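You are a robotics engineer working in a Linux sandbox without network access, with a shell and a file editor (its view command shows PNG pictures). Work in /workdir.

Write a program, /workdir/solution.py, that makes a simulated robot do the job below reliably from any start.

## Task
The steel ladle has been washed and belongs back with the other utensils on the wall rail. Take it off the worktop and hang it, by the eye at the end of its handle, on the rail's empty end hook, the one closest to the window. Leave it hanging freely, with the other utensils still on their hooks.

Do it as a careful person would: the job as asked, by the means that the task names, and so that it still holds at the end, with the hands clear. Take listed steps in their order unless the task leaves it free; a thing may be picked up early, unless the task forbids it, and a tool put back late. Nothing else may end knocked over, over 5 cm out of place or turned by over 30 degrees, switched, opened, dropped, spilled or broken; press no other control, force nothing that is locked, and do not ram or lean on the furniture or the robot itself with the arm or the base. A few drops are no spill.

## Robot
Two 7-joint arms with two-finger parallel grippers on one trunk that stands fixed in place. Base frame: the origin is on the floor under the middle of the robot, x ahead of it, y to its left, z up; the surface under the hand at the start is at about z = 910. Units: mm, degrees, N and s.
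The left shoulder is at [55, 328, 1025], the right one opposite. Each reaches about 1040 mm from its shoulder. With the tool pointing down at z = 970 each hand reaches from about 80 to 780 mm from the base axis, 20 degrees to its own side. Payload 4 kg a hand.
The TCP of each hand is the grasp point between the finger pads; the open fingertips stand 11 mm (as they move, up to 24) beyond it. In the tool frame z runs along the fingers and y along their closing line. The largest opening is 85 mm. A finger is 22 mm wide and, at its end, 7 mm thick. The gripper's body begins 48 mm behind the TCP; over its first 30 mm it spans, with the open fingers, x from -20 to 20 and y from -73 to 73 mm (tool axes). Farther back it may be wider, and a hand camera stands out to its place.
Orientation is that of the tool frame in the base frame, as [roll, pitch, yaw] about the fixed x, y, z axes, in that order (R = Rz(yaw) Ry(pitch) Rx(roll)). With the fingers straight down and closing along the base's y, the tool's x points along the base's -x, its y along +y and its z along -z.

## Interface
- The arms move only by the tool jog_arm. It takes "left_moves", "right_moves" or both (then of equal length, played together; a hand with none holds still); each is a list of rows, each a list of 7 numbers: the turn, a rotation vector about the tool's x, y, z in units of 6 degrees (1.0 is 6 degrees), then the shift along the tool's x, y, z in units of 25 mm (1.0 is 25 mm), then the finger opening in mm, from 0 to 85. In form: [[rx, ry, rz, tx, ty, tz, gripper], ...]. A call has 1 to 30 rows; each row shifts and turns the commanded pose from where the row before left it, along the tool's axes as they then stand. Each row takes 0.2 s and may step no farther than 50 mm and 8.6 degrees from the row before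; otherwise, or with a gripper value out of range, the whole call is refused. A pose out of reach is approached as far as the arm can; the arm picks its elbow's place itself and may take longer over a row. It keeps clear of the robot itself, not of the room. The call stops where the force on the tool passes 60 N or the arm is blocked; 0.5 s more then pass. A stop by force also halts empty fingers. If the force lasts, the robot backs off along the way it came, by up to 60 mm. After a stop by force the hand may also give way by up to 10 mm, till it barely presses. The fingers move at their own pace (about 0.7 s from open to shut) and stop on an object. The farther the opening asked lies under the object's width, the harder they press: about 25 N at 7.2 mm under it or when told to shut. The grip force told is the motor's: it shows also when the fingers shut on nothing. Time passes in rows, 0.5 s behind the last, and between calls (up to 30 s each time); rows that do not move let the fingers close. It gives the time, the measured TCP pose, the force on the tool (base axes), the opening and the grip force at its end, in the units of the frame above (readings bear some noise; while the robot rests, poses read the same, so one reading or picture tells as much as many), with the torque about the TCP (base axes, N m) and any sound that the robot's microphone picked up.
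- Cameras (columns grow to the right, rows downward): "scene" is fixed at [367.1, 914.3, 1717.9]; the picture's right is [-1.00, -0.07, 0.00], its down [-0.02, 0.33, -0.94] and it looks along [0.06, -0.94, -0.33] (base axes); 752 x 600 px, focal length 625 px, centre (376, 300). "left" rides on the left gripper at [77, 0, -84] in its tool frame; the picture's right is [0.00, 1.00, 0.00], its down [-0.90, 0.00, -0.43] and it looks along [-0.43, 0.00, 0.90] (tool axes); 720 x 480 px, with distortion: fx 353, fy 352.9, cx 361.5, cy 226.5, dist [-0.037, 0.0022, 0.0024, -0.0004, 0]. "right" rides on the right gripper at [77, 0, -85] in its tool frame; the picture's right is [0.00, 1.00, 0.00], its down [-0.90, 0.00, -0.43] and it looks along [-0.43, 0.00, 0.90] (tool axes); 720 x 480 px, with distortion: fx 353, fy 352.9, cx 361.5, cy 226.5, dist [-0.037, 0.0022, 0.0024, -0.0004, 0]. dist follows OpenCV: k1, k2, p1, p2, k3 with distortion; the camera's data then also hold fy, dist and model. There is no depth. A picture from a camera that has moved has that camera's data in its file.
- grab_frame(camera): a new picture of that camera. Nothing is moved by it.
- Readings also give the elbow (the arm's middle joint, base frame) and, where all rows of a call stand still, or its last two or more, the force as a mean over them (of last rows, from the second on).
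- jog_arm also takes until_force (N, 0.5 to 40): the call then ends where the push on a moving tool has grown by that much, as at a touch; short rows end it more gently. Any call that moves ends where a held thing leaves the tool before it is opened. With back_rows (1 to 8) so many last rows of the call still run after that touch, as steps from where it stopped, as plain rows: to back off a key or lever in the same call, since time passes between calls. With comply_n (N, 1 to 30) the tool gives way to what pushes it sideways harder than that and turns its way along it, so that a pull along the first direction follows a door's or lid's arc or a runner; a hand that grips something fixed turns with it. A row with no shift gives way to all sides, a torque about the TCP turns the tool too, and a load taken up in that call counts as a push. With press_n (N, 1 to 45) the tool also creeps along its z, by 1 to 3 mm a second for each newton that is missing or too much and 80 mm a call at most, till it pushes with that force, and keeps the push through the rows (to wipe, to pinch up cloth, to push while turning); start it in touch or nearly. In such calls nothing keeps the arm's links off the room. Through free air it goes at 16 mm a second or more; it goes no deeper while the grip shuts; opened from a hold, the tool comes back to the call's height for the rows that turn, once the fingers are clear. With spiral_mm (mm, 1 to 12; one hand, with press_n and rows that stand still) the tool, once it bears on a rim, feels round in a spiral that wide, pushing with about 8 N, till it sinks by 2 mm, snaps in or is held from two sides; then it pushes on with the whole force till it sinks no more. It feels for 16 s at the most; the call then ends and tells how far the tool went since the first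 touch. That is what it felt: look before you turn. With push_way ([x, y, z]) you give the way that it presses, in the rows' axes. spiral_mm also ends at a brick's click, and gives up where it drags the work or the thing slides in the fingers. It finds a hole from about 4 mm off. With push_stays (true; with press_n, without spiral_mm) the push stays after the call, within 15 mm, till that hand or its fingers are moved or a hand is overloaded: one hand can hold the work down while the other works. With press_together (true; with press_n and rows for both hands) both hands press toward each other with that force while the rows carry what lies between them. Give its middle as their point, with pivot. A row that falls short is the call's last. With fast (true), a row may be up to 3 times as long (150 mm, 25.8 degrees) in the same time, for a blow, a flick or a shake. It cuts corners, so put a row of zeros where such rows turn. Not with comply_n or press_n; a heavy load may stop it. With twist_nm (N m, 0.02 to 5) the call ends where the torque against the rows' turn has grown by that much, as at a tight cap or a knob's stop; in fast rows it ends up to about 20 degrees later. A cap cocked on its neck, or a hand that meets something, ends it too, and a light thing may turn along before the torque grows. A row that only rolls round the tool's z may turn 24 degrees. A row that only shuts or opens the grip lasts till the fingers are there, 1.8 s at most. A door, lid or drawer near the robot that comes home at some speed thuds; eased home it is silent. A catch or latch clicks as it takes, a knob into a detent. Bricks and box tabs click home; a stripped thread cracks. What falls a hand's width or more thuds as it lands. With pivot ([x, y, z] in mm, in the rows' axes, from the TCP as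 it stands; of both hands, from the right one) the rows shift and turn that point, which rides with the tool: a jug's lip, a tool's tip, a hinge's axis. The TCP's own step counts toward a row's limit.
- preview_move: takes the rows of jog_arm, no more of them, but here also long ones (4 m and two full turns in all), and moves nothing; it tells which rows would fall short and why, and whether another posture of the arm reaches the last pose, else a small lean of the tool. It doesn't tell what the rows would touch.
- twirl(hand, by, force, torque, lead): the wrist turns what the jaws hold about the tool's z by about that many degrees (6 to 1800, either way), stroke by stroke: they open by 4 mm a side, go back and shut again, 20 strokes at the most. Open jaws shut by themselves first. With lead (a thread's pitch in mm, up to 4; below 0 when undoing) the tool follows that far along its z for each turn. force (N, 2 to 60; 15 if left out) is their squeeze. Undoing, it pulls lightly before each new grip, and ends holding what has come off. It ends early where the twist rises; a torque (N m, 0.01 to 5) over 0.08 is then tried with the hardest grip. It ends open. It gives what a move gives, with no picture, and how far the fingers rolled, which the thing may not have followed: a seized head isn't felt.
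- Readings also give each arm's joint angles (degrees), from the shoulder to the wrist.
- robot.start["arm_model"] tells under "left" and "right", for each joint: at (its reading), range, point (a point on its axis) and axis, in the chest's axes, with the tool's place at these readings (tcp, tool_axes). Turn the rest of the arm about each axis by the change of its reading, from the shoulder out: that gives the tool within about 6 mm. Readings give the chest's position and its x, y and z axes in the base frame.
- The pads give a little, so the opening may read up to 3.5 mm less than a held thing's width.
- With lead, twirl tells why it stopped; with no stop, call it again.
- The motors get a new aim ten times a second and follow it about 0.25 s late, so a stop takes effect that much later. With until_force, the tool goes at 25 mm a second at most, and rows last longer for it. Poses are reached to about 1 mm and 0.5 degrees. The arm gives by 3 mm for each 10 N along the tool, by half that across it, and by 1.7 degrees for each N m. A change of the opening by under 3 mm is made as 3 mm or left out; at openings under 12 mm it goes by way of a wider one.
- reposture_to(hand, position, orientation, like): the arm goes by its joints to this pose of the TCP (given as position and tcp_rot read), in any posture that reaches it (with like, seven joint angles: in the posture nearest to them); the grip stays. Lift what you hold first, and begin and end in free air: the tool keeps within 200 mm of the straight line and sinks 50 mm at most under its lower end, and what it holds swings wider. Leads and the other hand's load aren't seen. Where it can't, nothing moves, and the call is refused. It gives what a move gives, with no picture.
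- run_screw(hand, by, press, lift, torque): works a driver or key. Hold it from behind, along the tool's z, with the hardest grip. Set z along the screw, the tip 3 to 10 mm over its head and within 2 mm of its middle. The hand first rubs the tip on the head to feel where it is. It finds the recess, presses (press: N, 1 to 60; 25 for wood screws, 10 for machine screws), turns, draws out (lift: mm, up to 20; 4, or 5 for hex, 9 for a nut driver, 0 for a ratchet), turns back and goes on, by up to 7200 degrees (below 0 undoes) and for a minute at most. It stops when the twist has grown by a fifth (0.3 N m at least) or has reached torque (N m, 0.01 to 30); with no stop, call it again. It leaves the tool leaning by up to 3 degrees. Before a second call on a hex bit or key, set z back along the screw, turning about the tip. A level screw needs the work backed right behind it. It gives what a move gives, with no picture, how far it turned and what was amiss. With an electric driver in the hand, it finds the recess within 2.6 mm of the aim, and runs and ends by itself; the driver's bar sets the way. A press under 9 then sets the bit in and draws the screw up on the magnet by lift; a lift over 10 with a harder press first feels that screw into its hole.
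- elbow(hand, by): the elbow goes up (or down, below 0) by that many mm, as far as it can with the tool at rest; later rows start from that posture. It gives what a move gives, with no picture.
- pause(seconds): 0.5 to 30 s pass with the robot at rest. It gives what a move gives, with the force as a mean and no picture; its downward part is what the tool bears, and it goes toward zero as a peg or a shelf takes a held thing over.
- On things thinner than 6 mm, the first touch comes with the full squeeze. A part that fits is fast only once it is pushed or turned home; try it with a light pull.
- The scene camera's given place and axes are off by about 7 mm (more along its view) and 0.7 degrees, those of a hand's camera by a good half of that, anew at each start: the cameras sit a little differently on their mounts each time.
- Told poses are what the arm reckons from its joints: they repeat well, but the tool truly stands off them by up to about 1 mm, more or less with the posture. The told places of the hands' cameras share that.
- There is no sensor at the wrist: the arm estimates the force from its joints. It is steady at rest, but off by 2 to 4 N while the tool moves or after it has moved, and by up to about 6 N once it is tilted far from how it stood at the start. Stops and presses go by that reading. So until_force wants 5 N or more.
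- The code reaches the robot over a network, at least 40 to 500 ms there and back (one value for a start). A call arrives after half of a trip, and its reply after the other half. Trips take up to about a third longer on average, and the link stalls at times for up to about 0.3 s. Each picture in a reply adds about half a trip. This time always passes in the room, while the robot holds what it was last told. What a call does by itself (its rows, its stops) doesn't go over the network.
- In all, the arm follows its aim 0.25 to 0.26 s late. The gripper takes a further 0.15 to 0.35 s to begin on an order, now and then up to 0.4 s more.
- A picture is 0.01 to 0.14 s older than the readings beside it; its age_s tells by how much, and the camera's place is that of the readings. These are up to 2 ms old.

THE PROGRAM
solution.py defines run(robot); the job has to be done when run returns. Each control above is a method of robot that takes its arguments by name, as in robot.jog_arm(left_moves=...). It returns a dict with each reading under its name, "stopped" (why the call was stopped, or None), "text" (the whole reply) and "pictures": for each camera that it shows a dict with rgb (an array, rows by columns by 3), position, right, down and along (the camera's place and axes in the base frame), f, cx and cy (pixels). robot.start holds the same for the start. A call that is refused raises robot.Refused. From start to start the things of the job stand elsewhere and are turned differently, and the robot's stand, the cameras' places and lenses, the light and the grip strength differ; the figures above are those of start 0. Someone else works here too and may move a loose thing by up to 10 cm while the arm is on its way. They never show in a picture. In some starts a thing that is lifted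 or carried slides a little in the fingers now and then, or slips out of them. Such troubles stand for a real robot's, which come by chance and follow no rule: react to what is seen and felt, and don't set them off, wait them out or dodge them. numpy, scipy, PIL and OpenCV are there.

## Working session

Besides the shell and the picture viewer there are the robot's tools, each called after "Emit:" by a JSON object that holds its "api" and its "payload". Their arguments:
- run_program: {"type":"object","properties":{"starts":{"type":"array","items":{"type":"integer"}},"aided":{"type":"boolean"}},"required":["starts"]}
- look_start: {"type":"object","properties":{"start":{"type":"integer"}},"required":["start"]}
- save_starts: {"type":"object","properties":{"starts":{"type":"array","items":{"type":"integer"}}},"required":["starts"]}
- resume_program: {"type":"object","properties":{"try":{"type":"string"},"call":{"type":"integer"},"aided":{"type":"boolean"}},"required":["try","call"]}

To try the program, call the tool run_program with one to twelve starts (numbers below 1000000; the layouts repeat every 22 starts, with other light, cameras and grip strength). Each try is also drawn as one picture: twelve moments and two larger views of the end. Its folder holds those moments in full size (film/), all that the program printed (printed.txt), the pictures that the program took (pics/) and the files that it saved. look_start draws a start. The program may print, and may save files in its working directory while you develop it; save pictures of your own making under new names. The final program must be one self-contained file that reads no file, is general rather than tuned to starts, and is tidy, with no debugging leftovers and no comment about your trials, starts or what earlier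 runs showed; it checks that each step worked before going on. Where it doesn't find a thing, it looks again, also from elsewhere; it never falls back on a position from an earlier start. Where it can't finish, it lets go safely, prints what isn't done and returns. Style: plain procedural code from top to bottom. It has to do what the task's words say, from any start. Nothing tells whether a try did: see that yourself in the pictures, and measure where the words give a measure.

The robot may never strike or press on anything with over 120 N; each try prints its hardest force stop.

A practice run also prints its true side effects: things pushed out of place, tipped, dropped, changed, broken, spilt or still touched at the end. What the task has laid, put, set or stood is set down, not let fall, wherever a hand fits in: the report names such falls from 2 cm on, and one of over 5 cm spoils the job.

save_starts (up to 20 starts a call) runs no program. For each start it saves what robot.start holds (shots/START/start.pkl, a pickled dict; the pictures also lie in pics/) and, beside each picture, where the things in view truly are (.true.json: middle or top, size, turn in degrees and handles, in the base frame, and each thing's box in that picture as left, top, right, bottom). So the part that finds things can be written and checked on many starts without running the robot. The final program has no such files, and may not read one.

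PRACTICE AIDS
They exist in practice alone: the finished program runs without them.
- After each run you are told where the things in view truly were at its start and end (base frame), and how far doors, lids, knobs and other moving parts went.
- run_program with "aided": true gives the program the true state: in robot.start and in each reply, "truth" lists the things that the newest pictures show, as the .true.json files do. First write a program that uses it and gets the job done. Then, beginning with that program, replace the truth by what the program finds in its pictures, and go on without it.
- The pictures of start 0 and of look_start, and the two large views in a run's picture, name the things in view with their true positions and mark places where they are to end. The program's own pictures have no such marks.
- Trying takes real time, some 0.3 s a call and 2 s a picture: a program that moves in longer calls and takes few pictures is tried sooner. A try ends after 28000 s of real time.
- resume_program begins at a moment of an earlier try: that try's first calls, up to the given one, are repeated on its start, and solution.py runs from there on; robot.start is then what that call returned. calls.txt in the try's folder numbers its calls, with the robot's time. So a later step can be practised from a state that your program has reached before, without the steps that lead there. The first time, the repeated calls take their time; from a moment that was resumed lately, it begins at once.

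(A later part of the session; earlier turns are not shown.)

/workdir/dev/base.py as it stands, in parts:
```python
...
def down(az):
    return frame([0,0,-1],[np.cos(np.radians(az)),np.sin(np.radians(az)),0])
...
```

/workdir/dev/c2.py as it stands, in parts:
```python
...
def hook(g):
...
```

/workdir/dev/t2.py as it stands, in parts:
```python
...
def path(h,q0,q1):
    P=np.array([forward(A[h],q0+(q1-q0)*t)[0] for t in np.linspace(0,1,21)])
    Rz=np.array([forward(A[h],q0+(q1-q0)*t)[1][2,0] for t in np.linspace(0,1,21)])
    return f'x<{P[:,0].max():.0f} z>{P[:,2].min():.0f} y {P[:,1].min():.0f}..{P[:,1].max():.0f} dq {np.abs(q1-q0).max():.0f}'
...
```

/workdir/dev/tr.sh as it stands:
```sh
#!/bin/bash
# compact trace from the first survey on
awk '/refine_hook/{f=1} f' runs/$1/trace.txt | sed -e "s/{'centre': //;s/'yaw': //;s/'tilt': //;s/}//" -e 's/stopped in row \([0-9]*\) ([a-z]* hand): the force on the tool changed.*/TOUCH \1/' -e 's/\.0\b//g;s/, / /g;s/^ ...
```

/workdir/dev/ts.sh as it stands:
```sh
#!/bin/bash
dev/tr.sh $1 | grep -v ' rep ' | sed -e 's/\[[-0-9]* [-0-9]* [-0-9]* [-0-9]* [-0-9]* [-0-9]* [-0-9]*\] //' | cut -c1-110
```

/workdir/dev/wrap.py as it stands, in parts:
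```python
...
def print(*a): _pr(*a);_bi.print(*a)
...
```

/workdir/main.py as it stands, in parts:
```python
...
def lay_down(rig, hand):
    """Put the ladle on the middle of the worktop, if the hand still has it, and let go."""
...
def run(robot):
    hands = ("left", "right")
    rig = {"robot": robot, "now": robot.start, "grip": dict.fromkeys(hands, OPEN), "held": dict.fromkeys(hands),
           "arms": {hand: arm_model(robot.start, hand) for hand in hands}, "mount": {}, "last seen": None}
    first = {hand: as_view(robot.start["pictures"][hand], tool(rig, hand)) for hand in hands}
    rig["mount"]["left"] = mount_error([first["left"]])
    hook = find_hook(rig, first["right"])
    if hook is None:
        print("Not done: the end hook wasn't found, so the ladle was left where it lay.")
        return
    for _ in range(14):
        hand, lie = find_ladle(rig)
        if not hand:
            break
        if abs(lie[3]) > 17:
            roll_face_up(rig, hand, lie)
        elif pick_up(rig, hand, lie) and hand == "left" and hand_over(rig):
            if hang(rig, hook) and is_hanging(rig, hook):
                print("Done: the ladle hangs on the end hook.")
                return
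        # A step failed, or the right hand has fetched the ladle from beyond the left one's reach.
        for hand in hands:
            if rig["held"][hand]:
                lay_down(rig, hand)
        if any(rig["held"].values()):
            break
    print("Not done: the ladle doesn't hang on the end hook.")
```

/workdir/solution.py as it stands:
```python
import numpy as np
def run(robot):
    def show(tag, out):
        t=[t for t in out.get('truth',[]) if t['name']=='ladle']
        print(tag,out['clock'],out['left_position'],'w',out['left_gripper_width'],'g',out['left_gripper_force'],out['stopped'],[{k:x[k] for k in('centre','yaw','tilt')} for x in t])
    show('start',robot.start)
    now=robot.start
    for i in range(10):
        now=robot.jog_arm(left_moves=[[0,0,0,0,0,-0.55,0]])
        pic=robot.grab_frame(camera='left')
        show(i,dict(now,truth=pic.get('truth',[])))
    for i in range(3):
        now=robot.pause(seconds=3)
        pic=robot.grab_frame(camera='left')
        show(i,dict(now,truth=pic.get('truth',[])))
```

```bash
cd /workdir && dev/ts.sh 019_start49 | sed -n 1,200p | grep -v ' pic ' | cut -c1-100
```

```text
refine_hook [[791.74 -430.11 1553.8] 0.63] 0.3s
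search_ladle [[298.59 25.38 76.28 0.69 0.99] 0.45] 2.1s
search_ladle [[298.6 26.44 77.21 4.15 0.62] 0.55] 1.9s
find_ladle ['left' [298.6 26.44 77.21 4.15 0.62]] 34.4s
#25 54 jog l [303.2 48 1016.7] w 27.6 F [-0.4 -0.7 -0.6]
#26 57.3 jog l [303.5 47.7 953.1] w 27.6 F [-0.7 0.5 -0.1]
#27 62 jog l [303.6 47.7 934.1] w 27.6 F [-0.5 0.3 -0.5] TOUCH 20
#28 62.8 jog l [303.7 47.8 935.4] w 27.6 F [-0.7 0.5 -1.2]
#29 64.7 jog l [303.8 47.8 935.4] w 12.9 F [-0.4 0.4 -0.9]
#30 66.4 jog l [303.1 47.5 1007.6] w 0 F [-0.4 -0.1 -2.1] stopped in row 6 (left hand): the held thi
pick_up False 24.6s
#31 68.1 jog l [303 47.7 1007.3] w 15.9 F [-0.6 -0.1 -1.7]
#32 70.1 jog l [303.1 47.3 1053] w 15.9 F [-0.1 1.3 -1.1]
#33 72 jog l [302.6 47.7 1113.4] w 85.2 F [0.1 1 -1.3]
lay_down None 8.8s
search_ladle [[295.56 17.12 77.09 2.04 0.43] 0.55] 3.7s
find_ladle ['left' [295.56 17.12 77.09 2.04 0.43]] 7.4s
#37 79.3 jog l [300.2 38.5 1017.1] w 27.9 F [-0.2 -0.1 -0.2]
#38 82.6 jog l [300.7 38.5 953.3] w 27.9 F [0.1 0 1.6]
#39 87.3 jog l [301 38 934] w 27.9 F [0.2 -0.3 1] TOUCH 20
#40 88.2 jog l [300.5 38.1 934.5] w 27.9 F [-0.2 0.7 -0.5]
#41 90.1 jog l [300.8 38.1 934.9] w 12.9 F [-0.6 0.7 -0.8]
#42 92.4 jog l [299.9 38.9 1044.6] w 12.9 F [0 0.3 -2.6]
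pick_up True 26.0s
hand_over False 4.7s
#44 96.6 jog l [374 35.8 1094.1] w 15.9 F [0.3 0.9 -0.5]
#45 98.5 jog l [374.3 35.6 1138.9] w 15.9 F [0.1 -0.7 0.7]
#46 100.5 jog l [374.1 36.6 1199.1] w 84.9 F [-1.1 0 -1.2]
lay_down None 8.5s
search_ladle [[404.2 -18.09 116.57 35.38 -1.69] 0.41] 1.7s
search_ladle [[408.66 -15.81 118.57 33.64 1.94] 0.51] 1.8s
find_ladle ['left' [408.66 -15.81 118.57 33.64 1.94]] 14.2s
#52 113.4 jog l [384.9 28.3 1017.1] w 0 F [0.6 0.2 -0.8]
#53 116.8 jog l [384.8 28.3 953.2] w 0 F [-0.6 0.1 -0.4]
#54 119.2 jog l [385 27.4 942.8] w 0 F [-0.3 0 1.2]
#55 120.9 jog l [383.7 27.6 941.5] w 0 F [-0.1 1.5 0.6] TOUCH 5
#56 122.2 jog l [384.8 27.7 941.7] w 0 F [-0.2 1.1 0.3]
#57 124.1 jog l [384.1 27.8 986.5] w 0 F [0.6 0.9 -1.2]
#58 126 jog l [384.6 27.7 1046.6] w 85.2 F [0 0.2 -0.2]
roll_face_up None 26.7s
search_ladle [[405.58 -13.35 115.63 1.8 1.49] 0.51] 1.7s
find_ladle ['left' [405.58 -13.35 115.63 1.8 1.49]] 4.4s
#62 132.9 jog l [395.8 6 1015.1] w 27.9 F [-0.3 -0.6 -1.4]
#63 136.2 jog l [396 5.9 951.2] w 27.9 F [-0.4 0.3 0.2]
#64 140.8 jog l [396.3 6.9 934.3] w 27.9 F [-0.4 1.3 1.3] TOUCH 20
#65 141.8 jog l [396.4 6.8 935] w 27.9 F [0.3 -0.3 0.2]
#66 143.5 jog l [396.5 6.8 935.1] w 12.3 F [0.7 -0.1 0.3]
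#67 145.8 jog l [396 6.5 1045.4] w 12.3 F [0.1 1.3 -2.4]
pick_up True 26.0s
REFUSED reposture_to right [ -4.  28.  -4. 118.  60. -97. -31.] it found no way there; nothing moved
fit_held [[546.21 61.41 1385.67] [176.1 72.1 -45.6] 0.6] 0.4s
#79 169.5 jog r [535.1 1.8 1288.9] w 45.3 F [5.6 -2.9 -2.9]
#80 172.2 jog r [560.6 39.9 1308.3] w 45.3 F [6.1 -1.4 -5]
#81 174.3 jog r [560.4 39.9 1308.3] w 3.9 F [5.4 -1.2 -3.9]
fit_held [[545.69 59.88 1386.56] [175 72.7 -44.1] 0.7] 0.2s
see_in_right True 1.3s
#83 176.8 jog l [570.1 35.1 1220.2] w 49.5 F [1 -5.4 -1]
#84 178.1 jog l [532.6 68.5 1219.9] w 49.5 F [1.8 -6.1 0.1]
#85 180.8 jog l [510.5 88 1359.3] w 85.2 F [1.4 -5.2 -0.4]
fit_held [[544.01 58.03 1384.84] [177.6 72.7 -40.3] 0.55] 0.5s
see_in_right True 1.7s
hand_over True 96.5s
fit_held [[723.77 -415.41 1584.36] [156.5 77 -113.5] 0.58] 0.2s
see_in_right True 1.2s
#94 200.2 jog r [736.5 -432.8 1502.4] w 3.9 F [5.7 -3.7 -6.8]
#95 203.5 jog r [772.6 -433.5 1503.8] w 3.9 F [3.6 -1.1 -6.4]
#96 207.4 jog r [793.3 -433 1503.8] w 3.9 F [-0.5 -0.8 -7.3]
#97 208.3 jog r [793 -432.8 1503.9] w 3.9 F [1.3 -1.9 -7]
#98 212.1 jog r [793.2 -433.6 1486.1] w 3.9 F [4.8 -1.5 -4.2] TOUCH 15
#99 215.3 jog r [791.8 -432.7 1477.7] w 3.6 F [5.2 -4.7 -4.2] TOUCH 13
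#100 217.2 jog r [792.3 -432.9 1477.3] w 50.4 F [4.1 -2.9 -3.7]
#101 219.5 jog r [722.6 -434 1477.1] w 50.4 F [5.5 -1.1 -3.5]
hang True 51.3s
#102 221.4 jog r [722.6 -433.8 1477.6] w 85.2 F [6.2 0.4 -3.3]
fit_held [[790.2 -414.64 1556.05] [175.7 78.6 -90.1] 0.55] 0.5s
is_hanging True 8.9s
Done: the ladle hangs on the end hook.
```

```bash
cd /workdir && python3 - <<'E'
s=open('main.py').read()
old=s[s.index("        # A step failed, or the right hand has fetched"):]
new='''        # A step failed, or the right hand has fetched the ladle from beyond the left one's reach.
        for holder in hands:
            if rig["held"][holder]:
                lay_down(rig, holder)
        if any(rig["held"].values()):
            print("Not done: the ladle is still in the hand, which can't get to the worktop to put it down.")
            return
    print("Not done: the ladle wasn't seen hanging on the end hook.")
'''
s=s.replace(old,new)
open('main.py','w').write(s)
E
cp main.py solution.py && cp main.py dev/main_v5.py && awk 'length>120' solution.py; tail -32 solution.py; python3 -c "import ast;ast.parse(open('/workdir/solution.py').read())"
```

```text
    origin, axes, quality = fit_held(views, rest - axes @ EYE, axes, 0, np.array([3, 3, 3, 6, 3, 3.0]), lengths)
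    return quality > 0.22 and np.linalg.norm(origin + axes @ EYE - rest) < 10


def run(robot):
    hands = ("left", "right")
    rig = {"robot": robot, "now": robot.start, "grip": dict.fromkeys(hands, OPEN), "held": dict.fromkeys(hands),
           "arms": {hand: arm_model(robot.start, hand) for hand in hands}, "mount": {}, "last seen": None}
    first = {hand: as_view(robot.start["pictures"][hand], tool(rig, hand)) for hand in hands}
    rig["mount"]["left"] = mount_error([first["left"]])
    hook = find_hook(rig, first["right"])
    if hook is None:
        print("Not done: the end hook wasn't found, so the ladle was left where it lay.")
        return
    for _ in range(14):
        hand, lie = find_ladle(rig)
        if not hand:
            break
        if abs(lie[3]) > 17:
            roll_face_up(rig, hand, lie)
        elif pick_up(rig, hand, lie) and hand == "left" and hand_over(rig):
            if hang(rig, hook) and is_hanging(rig, hook):
                print("Done: the ladle hangs on the end hook.")
                return
        # A step failed, or the right hand has fetched the ladle from beyond the left one's reach.
        for holder in hands:
            if rig["held"][holder]:
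                lay_down(rig, holder)
        if any(rig["held"].values()):
            print("Not done: the ladle is still in the hand, which can't get to the worktop to put it down.")
            return
    print("Not done: the ladle wasn't seen hanging on the end hook.")
```

Emit:
{"api": "run_program", "payload": {"starts": [21]}}

```text
start 21: the simulator could not run this start; take another
```

Emit:
{"api": "run_program", "payload": {"starts": [56,57,58,59,60,61,62,63,64,1001,2003,3005]}}

```text
start 56: the program ran to its end; ended at 174 s after 84 calls; force stops 0; side effects: none; picture: runs/023_start56/film.png
truly, at the start (base frame, mm): ladle middle [291.0, -172.0, 954.0], turned -124.0 degrees; left utensil rail hook top [792.0, -430.0, 1555.0], turned -90.0 degrees; dishwasher tablet middle [530.0, -191.0, 917.0], turned 90.0 degrees; greasy plate middle [600.0, 300.0, 920.0], turned 90.0 degrees; dishwasher tablet middle [530.0, -131.0, 917.0], turned 115.0 degrees; dishwasher tablet middle [530.0, -71.0, 917.0], turned 140.0 degrees
truly, at the end (base frame, mm): ladle middle [796.0, -412.0, 1405.0], turned -78.0 degrees; left utensil rail hook top [792.0, -430.0, 1555.0], turned -90.0 degrees; whisk middle [793.0, -537.0, 1412.0], turned 92.0 degrees; slotted spoon middle [792.0, -730.0, 1397.0], turned 173.0 degrees
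truly, parts that move: kitchen window handle turns from 0 (shut) to 90 (open) degrees: 0 at the start, 0 to 0 on the way, 0 at the end
Done: the ladle hangs on the end hook.

start 57: the program ran to its end; ended at 155 s after 70 calls; force stops 0; side effects: none; picture: runs/023_start57/film.png
truly, at the start (base frame, mm): ladle middle [422.0, -215.0, 954.0], turned -174.0 degrees; left utensil rail hook top [892.0, -430.0, 1555.0], turned -90.0 degrees; dishwasher tablet middle [630.0, -191.0, 917.0], turned 90.0 degrees; dishwasher tablet middle [630.0, -131.0, 917.0], turned 115.0 degrees; greasy plate middle [700.0, 300.0, 920.0], turned 90.0 degrees; dishwasher tablet middle [630.0, -71.0, 917.0], turned 140.0 degrees
truly, at the end (base frame, mm): ladle middle [896.0, -411.0, 1405.0], turned -76.0 degrees; left utensil rail hook top [892.0, -430.0, 1555.0], turned -90.0 degrees; whisk middle [893.0, -537.0, 1412.0], turned 92.0 degrees; slotted spoon middle [892.0, -730.0, 1397.0], turned 173.0 degrees; greasy plate middle [700.0, 300.0, 920.0], turned 90.0 degrees
truly, parts that move: top kitchen sink unit drawer slides from 0 (shut) to 475 (open) mm: 0 at the start, 0 to 0 on the way, 0 at the end; kitchen window handle turns from 0 (shut) to 90 (open) degrees: 0 at the start, 0 to 0 on the way, 0 at the end
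Done: the ladle hangs on the end hook.

start 58: the program ran to its end; ended at 249 s after 107 calls; force stops 0; side effects: none; picture: runs/023_start58/film.png
truly, at the start (base frame, mm): ladle middle [338.0, -206.0, 954.0], turned 161.0 degrees; left utensil rail hook top [842.0, -430.0, 1555.0], turned -90.0 degrees; dishwasher tablet middle [580.0, -191.0, 917.0], turned 90.0 degrees; greasy plate middle [650.0, 300.0, 920.0], turned 90.0 degrees; dishwasher tablet middle [580.0, -131.0, 917.0], turned 115.0 degrees; dishwasher tablet middle [580.0, -71.0, 917.0], turned 140.0 degrees
truly, at the end (base frame, mm): ladle middle [846.0, -413.0, 1405.0], turned -79.0 degrees; left utensil rail hook top [842.0, -430.0, 1555.0], turned -90.0 degrees; whisk middle [843.0, -537.0, 1412.0], turned 92.0 degrees; slotted spoon middle [842.0, -730.0, 1397.0], turned 173.0 degrees
truly, parts that move: kitchen window handle turns from 0 (shut) to 90 (open) degrees: 0 at the start, 0 to 0 on the way, 0 at the end
Done: the ladle hangs on the end hook.

start 59: the program ran to its end; ended at 193 s after 83 calls; force stops 0; side effects: none; picture: runs/023_start59/film.png
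truly, at the start (base frame, mm): ladle middle [285.0, 220.0, 954.0], turned 77.0 degrees; left utensil rail hook top [842.0, -430.0, 1555.0], turned -90.0 degrees; dishwasher tablet middle [580.0, -191.0, 917.0], turned 90.0 degrees; greasy plate middle [650.0, 300.0, 920.0], turned 90.0 degrees; dishwasher tablet middle [580.0, -131.0, 917.0], turned 115.0 degrees; dishwasher tablet middle [580.0, -71.0, 917.0], turned 140.0 degrees
truly, at the end (base frame, mm): ladle middle [847.0, -412.0, 1405.0], turned -72.0 degrees; left utensil rail hook top [842.0, -430.0, 1555.0], turned -90.0 degrees; whisk middle [843.0, -537.0, 1412.0], turned 92.0 degrees; greasy plate middle [650.0, 300.0, 920.0], turned 90.0 degrees; slotted spoon middle [842.0, -730.0, 1397.0], turned 173.0 degrees
truly, parts that move: top kitchen sink unit drawer slides from 0 (shut) to 475 (open) mm: 0 at the start, 0 to 0 on the way, 0 at the end; kitchen window handle turns from 0 (shut) to 90 (open) degrees: 0 at the start, 0 to 0 on the way, 0 at the end
Done: the ladle hangs on the end hook.

start 60: the program ran to its end; ended at 166 s after 71 calls; force stops 0; side effects: none; picture: runs/023_start60/film.png
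truly, at the start (base frame, mm): ladle middle [405.0, 9.0, 954.0], turned -95.0 degrees; left utensil rail hook top [842.0, -430.0, 1555.0], turned -90.0 degrees; dishwasher tablet middle [580.0, -191.0, 917.0], turned 90.0 degrees; greasy plate middle [650.0, 300.0, 920.0], turned 90.0 degrees; dishwasher tablet middle [580.0, -131.0, 917.0], turned 115.0 degrees; dishwasher tablet middle [580.0, -71.0, 917.0], turned 140.0 degrees
truly, at the end (base frame, mm): ladle middle [847.0, -412.0, 1405.0], turned -73.0 degrees; left utensil rail hook top [842.0, -430.0, 1555.0], turned -90.0 degrees; whisk middle [843.0, -537.0, 1412.0], turned 92.0 degrees; greasy plate middle [650.0, 300.0, 920.0], turned 90.0 degrees; slotted spoon middle [842.0, -730.0, 1397.0], turned 173.0 degrees
truly, parts that move: top kitchen sink unit drawer slides from 0 (shut) to 475 (open) mm: 0 at the start, 0 to 0 on the way, 0 at the end; kitchen window handle turns from 0 (shut) to 90 (open) degrees: 0 at the start, 0 to 0 on the way, 0 at the end
Done: the ladle hangs on the end hook.

start 61: the program ran to its end; ended at 154 s after 72 calls; force stops 0; side effects: none; picture: runs/023_start61/film.png
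truly, at the start (base frame, mm): ladle middle [411.0, -40.0, 954.0], turned -24.0 degrees; left utensil rail hook top [892.0, -430.0, 1555.0], turned -90.0 degrees; dishwasher tablet middle [630.0, -191.0, 917.0], turned 90.0 degrees; dishwasher tablet middle [630.0, -131.0, 917.0], turned 115.0 degrees; greasy plate middle [700.0, 300.0, 920.0], turned 90.0 degrees; dishwasher tablet middle [630.0, -71.0, 917.0], turned 140.0 degrees
truly, at the end (base frame, mm): ladle middle [893.0, -412.0, 1405.0], turned -91.0 degrees; left utensil rail hook top [892.0, -430.0, 1555.0], turned -90.0 degrees; whisk middle [893.0, -537.0, 1412.0], turned 92.0 degrees; slotted spoon middle [892.0, -730.0, 1397.0], turned 173.0 degrees; greasy plate middle [700.0, 300.0, 920.0], turned 90.0 degrees
truly, parts that move: top kitchen sink unit drawer slides from 0 (shut) to 475 (open) mm: 0 at the start, 0 to 0 on the way, 0 at the end; second kitchen sink unit drawer slides from 0 (shut) to 475 (open) mm: 0 at the start, 0 to 0 on the way, 0 at the end; kitchen window handle turns from 0 (shut) to 90 (open) degrees: 0 at the start, 0 to 0 on the way, 0 at the end
Done: the ladle hangs on the end hook.

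start 62: the program ran to its end; ended at 183 s after 81 calls; force stops 0; side effects: none; picture: runs/023_start62/film.png
truly, at the start (base frame, mm): ladle middle [463.0, -91.0, 954.0], turned 124.0 degrees; left utensil rail hook top [892.0, -430.0, 1555.0], turned -90.0 degrees; dishwasher tablet middle [630.0, -191.0, 917.0], turned 90.0 degrees; dishwasher tablet middle [630.0, -131.0, 917.0], turned 115.0 degrees; greasy plate middle [700.0, 300.0, 920.0], turned 90.0 degrees; dishwasher tablet middle [630.0, -71.0, 917.0], turned 140.0 degrees
truly, at the end (base frame, mm): ladle middle [894.0, -411.0, 1405.0], turned -83.0 degrees; left utensil rail hook top [892.0, -430.0, 1555.0], turned -90.0 degrees; whisk middle [893.0, -537.0, 1412.0], turned 92.0 degrees; slotted spoon middle [892.0, -730.0, 1397.0], turned 173.0 degrees
truly, parts that move: kitchen window handle turns from 0 (shut) to 90 (open) degrees: 0 at the start, 0 to 0 on the way, 0 at the end
Done: the ladle hangs on the end hook.

start 63: the program ran to its end; ended at 148 s after 73 calls; force stops 0; side effects: none; picture: runs/023_start63/film.png
truly, at the start (base frame, mm): ladle middle [288.0, 175.0, 954.0], turned 83.0 degrees; left utensil rail hook top [842.0, -430.0, 1555.0], turned -90.0 degrees; dishwasher tablet middle [580.0, -191.0, 917.0], turned 90.0 degrees; greasy plate middle [650.0, 300.0, 920.0], turned 90.0 degrees; dishwasher tablet middle [580.0, -131.0, 917.0], turned 115.0 degrees; dishwasher tablet middle [580.0, -71.0, 917.0], turned 140.0 degrees
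truly, at the end (base frame, mm): ladle middle [847.0, -412.0, 1405.0], turned -72.0 degrees; left utensil rail hook top [842.0, -430.0, 1555.0], turned -90.0 degrees; whisk middle [843.0, -537.0, 1412.0], turned 92.0 degrees; greasy plate middle [650.0, 300.0, 920.0], turned 90.0 degrees; slotted spoon middle [842.0, -730.0, 1397.0], turned 173.0 degrees
truly, parts that move: top kitchen sink unit drawer slides from 0 (shut) to 475 (open) mm: 0 at the start, 0 to 0 on the way, 0 at the end; second kitchen sink unit drawer slides from 0 (shut) to 475 (open) mm: 0 at the start, 0 to 0 on the way, 0 at the end; kitchen window handle turns from 0 (shut) to 90 (open) degrees: 0 at the start, 0 to 0 on the way, 0 at the end
Done: the ladle hangs on the end hook.

start 64: the program ran to its end; ended at 160 s after 71 calls; force stops 0; side effects: none; picture: runs/023_start64/film.png
truly, at the start (base frame, mm): ladle middle [372.0, -35.0, 954.0], turned -78.0 degrees; left utensil rail hook top [792.0, -430.0, 1555.0], turned -90.0 degrees; greasy plate middle [600.0, 300.0, 920.0], turned 90.0 degrees; dishwasher tablet middle [530.0, -131.0, 917.0], turned 115.0 degrees; dishwasher tablet middle [530.0, -71.0, 917.0], turned 140.0 degrees; top kitchen sink unit drawer middle [416.0, -48.0, 786.0], slid to 0.0 (shut 0.0, open 475.0)
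truly, at the end (base frame, mm): ladle middle [797.0, -412.0, 1405.0], turned -74.0 degrees; left utensil rail hook top [792.0, -430.0, 1555.0], turned -90.0 degrees; whisk middle [793.0, -537.0, 1412.0], turned 92.0 degrees; greasy plate middle [600.0, 300.0, 920.0], turned 90.0 degrees; slotted spoon middle [792.0, -730.0, 1397.0], turned 173.0 degrees
truly, parts that move: top kitchen sink unit drawer slides from 0 (shut) to 475 (open) mm: 0 at the start, 0 to 0 on the way, 0 at the end; kitchen window handle turns from 0 (shut) to 90 (open) degrees: 0 at the start, 0 to 0 on the way, 0 at the end
Done: the ladle hangs on the end hook.

start 1001: the program ran to its end; ended at 148 s after 69 calls; force stops 0; side effects: none; picture: runs/023_start1001/film.png
truly, at the start (base frame, mm): ladle middle [425.0, -56.0, 954.0], turned -172.0 degrees; left utensil rail hook top [892.0, -480.0, 1555.0], turned -90.0 degrees; dishwasher tablet middle [630.0, -241.0, 917.0], turned 90.0 degrees; dishwasher tablet middle [630.0, -181.0, 917.0], turned 115.0 degrees; dishwasher tablet middle [630.0, -121.0, 917.0], turned 140.0 degrees; greasy plate middle [700.0, 250.0, 920.0], turned 90.0 degrees; top kitchen sink unit drawer middle [516.0, -98.0, 786.0], slid to 0.0 (shut 0.0, open 475.0)
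truly, at the end (base frame, mm): ladle middle [897.0, -463.0, 1405.0], turned -74.0 degrees; left utensil rail hook top [892.0, -480.0, 1555.0], turned -90.0 degrees; whisk middle [893.0, -587.0, 1412.0], turned 92.0 degrees; slotted spoon middle [892.0, -780.0, 1397.0], turned 173.0 degrees; greasy plate middle [700.0, 250.0, 920.0], turned 90.0 degrees
truly, parts that move: top kitchen sink unit drawer slides from 0 (shut) to 475 (open) mm: 0 at the start, 0 to 0 on the way, 0 at the end; second kitchen sink unit drawer slides from 0 (shut) to 475 (open) mm: 0 at the start, 0 to 0 on the way, 0 at the end; kitchen window handle turns from 0 (shut) to 90 (open) degrees: 0 at the start, 0 to 0 on the way, 0 at the end
Done: the ladle hangs on the end hook.

start 2003: the program ran to its end; ended at 139 s after 70 calls; force stops 0; side effects: none; picture: runs/023_start2003/film.png
truly, at the start (base frame, mm): ladle middle [446.0, -176.0, 954.0], turned 110.0 degrees; left utensil rail hook top [892.0, -430.0, 1555.0], turned -90.0 degrees; dishwasher tablet middle [630.0, -191.0, 917.0], turned 90.0 degrees; dishwasher tablet middle [630.0, -131.0, 917.0], turned 115.0 degrees; greasy plate middle [700.0, 300.0, 920.0], turned 90.0 degrees; dishwasher tablet middle [630.0, -71.0, 917.0], turned 140.0 degrees
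truly, at the end (base frame, mm): ladle middle [898.0, -412.0, 1405.0], turned -70.0 degrees; left utensil rail hook top [892.0, -430.0, 1555.0], turned -90.0 degrees; whisk middle [893.0, -537.0, 1412.0], turned 92.0 degrees; slotted spoon middle [892.0, -730.0, 1397.0], turned 173.0 degrees; greasy plate middle [700.0, 300.0, 920.0], turned 90.0 degrees
truly, parts that move: top kitchen sink unit drawer slides from 0 (shut) to 475 (open) mm: 0 at the start, 0 to 0 on the way, 0 at the end; second kitchen sink unit drawer slides from 0 (shut) to 475 (open) mm: 0 at the start, 0 to 0 on the way, 0 at the end; kitchen window handle turns from 0 (shut) to 90 (open) degrees: 0 at the start, 0 to 0 on the way, 0 at the end
Done: the ladle hangs on the end hook.

start 3005: the program ran to its end; ended at 189 s after 82 calls; force stops 0; side effects: none; picture: runs/023_start3005/film.png
truly, at the start (base frame, mm): ladle middle [422.0, -215.0, 954.0], turned -174.0 degrees; left utensil rail hook top [892.0, -430.0, 1555.0], turned -90.0 degrees; dishwasher tablet middle [630.0, -191.0, 917.0], turned 90.0 degrees; dishwasher tablet middle [630.0, -131.0, 917.0], turned 115.0 degrees; greasy plate middle [700.0, 300.0, 920.0], turned 90.0 degrees; dishwasher tablet middle [630.0, -71.0, 917.0], turned 140.0 degrees
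truly, at the end (base frame, mm): ladle middle [893.0, -411.0, 1405.0], turned -88.0 degrees; left utensil rail hook top [892.0, -430.0, 1555.0], turned -90.0 degrees; whisk middle [893.0, -537.0, 1412.0], turned 92.0 degrees; slotted spoon middle [892.0, -730.0, 1397.0], turned 173.0 degrees; greasy plate middle [700.0, 300.0, 920.0], turned 90.0 degrees
truly, parts that move: top kitchen sink unit drawer slides from 0 (shut) to 475 (open) mm: 0 at the start, 0 to 0 on the way, 0 at the end; kitchen window handle turns from 0 (shut) to 90 (open) degrees: 0 at the start, 0 to 0 on the way, 0 at the end
Done: the ladle hangs on the end hook.
```

```bash
cd /workdir && python3 - <<'E'
import glob,itertools,cv2,numpy as np
S=[56,57,58,59,60,61,62,63,64,1001,2003,3005]
ims=[]
for s in S:
    L=[l.split() for l in open(f'runs/023_start{s}/calls.txt') if l[0].isdigit()]
    seq=[{'jog_arm':'j','reposture_to':'r','grab_frame':'P'}[l[3]] for l in L]
    print(s,' '.join(k+(str(n) if n>1 else '') for k,n in((k,len(list(g))) for k,g in itertools.groupby(seq)))[30:])
    im=cv2.imread(f'runs/023_start{s}/film.png')[600:1000,660:1260]
    im=(255*(im/255.)**0.7).astype(np.uint8)[:,240:560].copy()
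    cv2.putText(im,str(s),(5,390),0,0.8,(0,255,255),2);ims.append(im)
cv2.imwrite('pics/ends.png',np.vstack([np.hstack(ims[i:i+4]) for i in(0,4,8)]))
E
head -3 runs/023_start58/calls.txt; ls runs/023_start58 runs/023_start58/pics | head -70
```

```text
56 P r2 P r j9 r P r j6 r8 P r P j3 P j3 P2 r5 P j9 r P r P
57 P r2 P r j6 r7 P r P j3 P j3 P2 r5 P j9 r P r P
58 P r P r5 P r j7 r P r j6 r j6 r5 P r j6 r9 P r P j3 P j3 P2 r5 P j9 r P r P
59 P r P r2 P r2 P r P r P r2 P r j6 r8 P r P j3 P j3 P2 r5 P j9 r P r P
60 P r2 P r j6 r8 P r P j3 P j3 P2 r5 P j9 r P r P
61 P r2 P r j6 r9 P r P j3 P j3 P2 r5 P j9 r P r P
62 P r P r P r j7 r P r j6 r7 P r P j3 P j3 P2 r5 P j9 r P r P
63 P r P r P r P r j6 r7 P r P j3 P j3 P2 r5 P j9 r P r P
64 P r2 P r j6 r8 P r P j3 P j3 P2 r5 P j9 r P r P
1001 P r P r j6 r8 P r P j3 P j3 P2 r5 P j9 r P r P
2003 P r P r j6 r8 P r P j3 P j3 P2 r5 P j9 r P r P
3005 P r2 P r j9 r P r j6 r7 P r P j3 P j3 P2 r5 P j9 r P r P
1 2.8 s reposture_to
2 6.3 s reposture_to
3 10.1 s reposture_to
runs/023_start58:
calls.txt
film
film.png
pics
printed.txt
solution.py

runs/023_start58/pics:
000_left.json
000_left.png
000_right.json
000_right.png
000_scene.json
000_scene.png
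005_right.json
005_right.png
008_right.json
008_right.png
010_right.json
010_right.png
013_right.json
013_right.png
015_right.json
015_right.png
017_right.json
017_right.png
027_left.json
027_left.png
030_left.json
030_left.png
038_right.json
038_right.png
052_right.json
052_right.png
080_left.json
080_left.png
102_right.json
102_right.png
104_right.json
104_right.png
109_right.json
109_right.png
113_left.json
113_left.png
114_right.json
114_right.png
122_right.json
122_right.png
134_right.json
134_right.png
136_right.json
136_right.png
```

View /workdir/pics/ends.png

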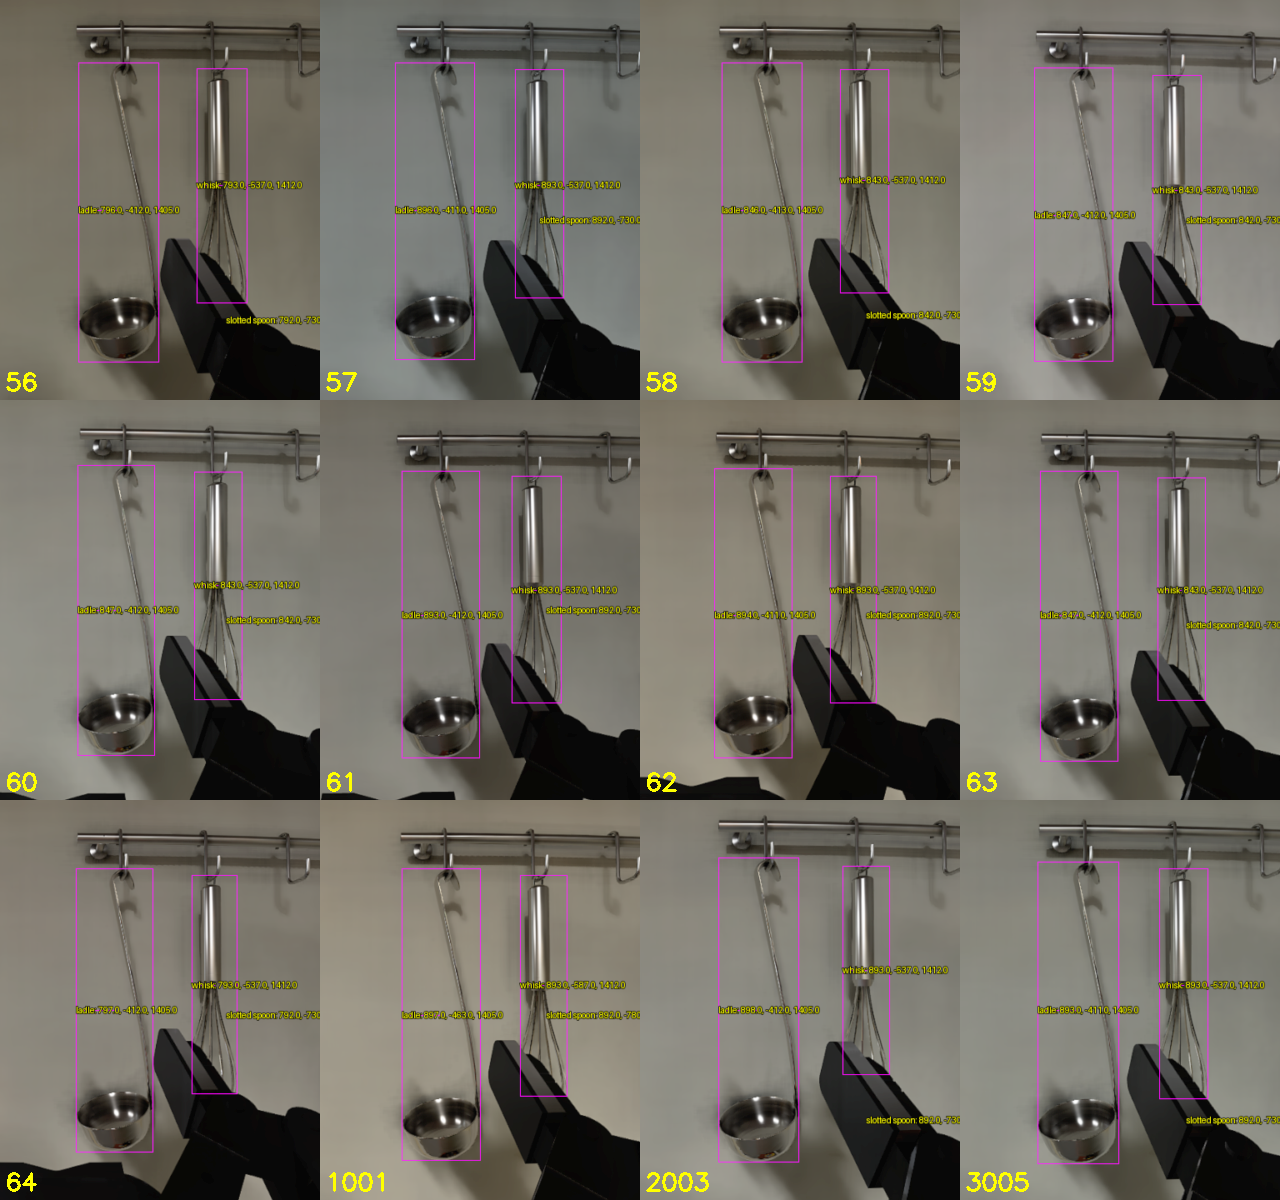

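```bash
cd /workdir && python3 - <<'E'
import glob,cv2,numpy as np,os
for s in (56,3005):
    L=[l.split() for l in open(f'runs/023_start{s}/calls.txt') if l[0].isdigit()]
    print(s,[(l[3][0],round(float(l[1])-float(p[1]),1)) for p,l in zip(L[21:45],L[22:46])])
rows=[]
for s in (56,3005,58):
    fs=sorted(f for f in glob.glob(f'runs/023_start{s}/pics/*.png') if int(os.path.basename(f)[:3])>17)
    print(s,[os.path.basename(f) for f in fs])
    pick={56:fs[1:4],3005:fs[1:4],58:fs[2:5]}[s]
    r=[]
    for f in pick:
        im=cv2.resize(cv2.imread(f),(480,320));im=(255*(im/255.)**0.7).astype(np.uint8)
        cv2.putText(im,f'{s} {os.path.basename(f)}',(5,20),0,0.6,(0,255,255),2);r.append(im)
    rows.append(np.hstack(r))
cv2.imwrite('pics/b.png',np.vstack(rows))
E
```

```text
56 [('r', 6.0), ('r', 3.7), ('g', 0.0), ('r', 3.0), ('j', 1.9), ('j', 3.2), ('j', 5.2), ('j', 1.0), ('j', 1.6), ('j', 1.8), ('j', 1.6), ('j', 1.8), ('j', 1.8), ('r', 2.0), ('g', 0.0), ('r', 3.0), ('j', 1.9), ('j', 3.2), ('j', 4.9), ('j', 0.8), ('j', 1.7), ('j', 2.2), ('r', 3.8), ('r', 4.0)]
3005 [('r', 3.1), ('g', 0.2), ('r', 3.8), ('j', 2.0), ('j', 3.4), ('j', 5.1), ('j', 1.0), ('j', 2.0), ('j', 1.7), ('j', 1.8), ('j', 2.1), ('j', 1.9), ('r', 1.5), ('g', 0.3), ('r', 3.6), ('j', 2.4), ('j', 3.4), ('j', 4.9), ('j', 1.0), ('j', 2.0), ('j', 2.4), ('r', 4.6), ('r', 3.2), ('r', 3.6)]
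56 ['018_right.png', '028_left.png', '032_left.png', '049_left.png', '072_right.png', '074_right.png', '079_right.png', '084_left.png', '085_right.png', '093_right.png', '106_right.png', '108_right.png']
3005 ['027_left.png', '031_left.png', '048_left.png', '070_right.png', '072_right.png', '077_right.png', '082_left.png', '083_right.png', '091_right.png', '104_right.png', '106_right.png']
58 ['027_left.png', '030_left.png', '038_right.png', '052_right.png', '080_left.png', '102_right.png', '104_right.png', '109_right.png', '113_left.png', '114_right.png', '122_right.png', '134_right.png', '136_right.png']
```

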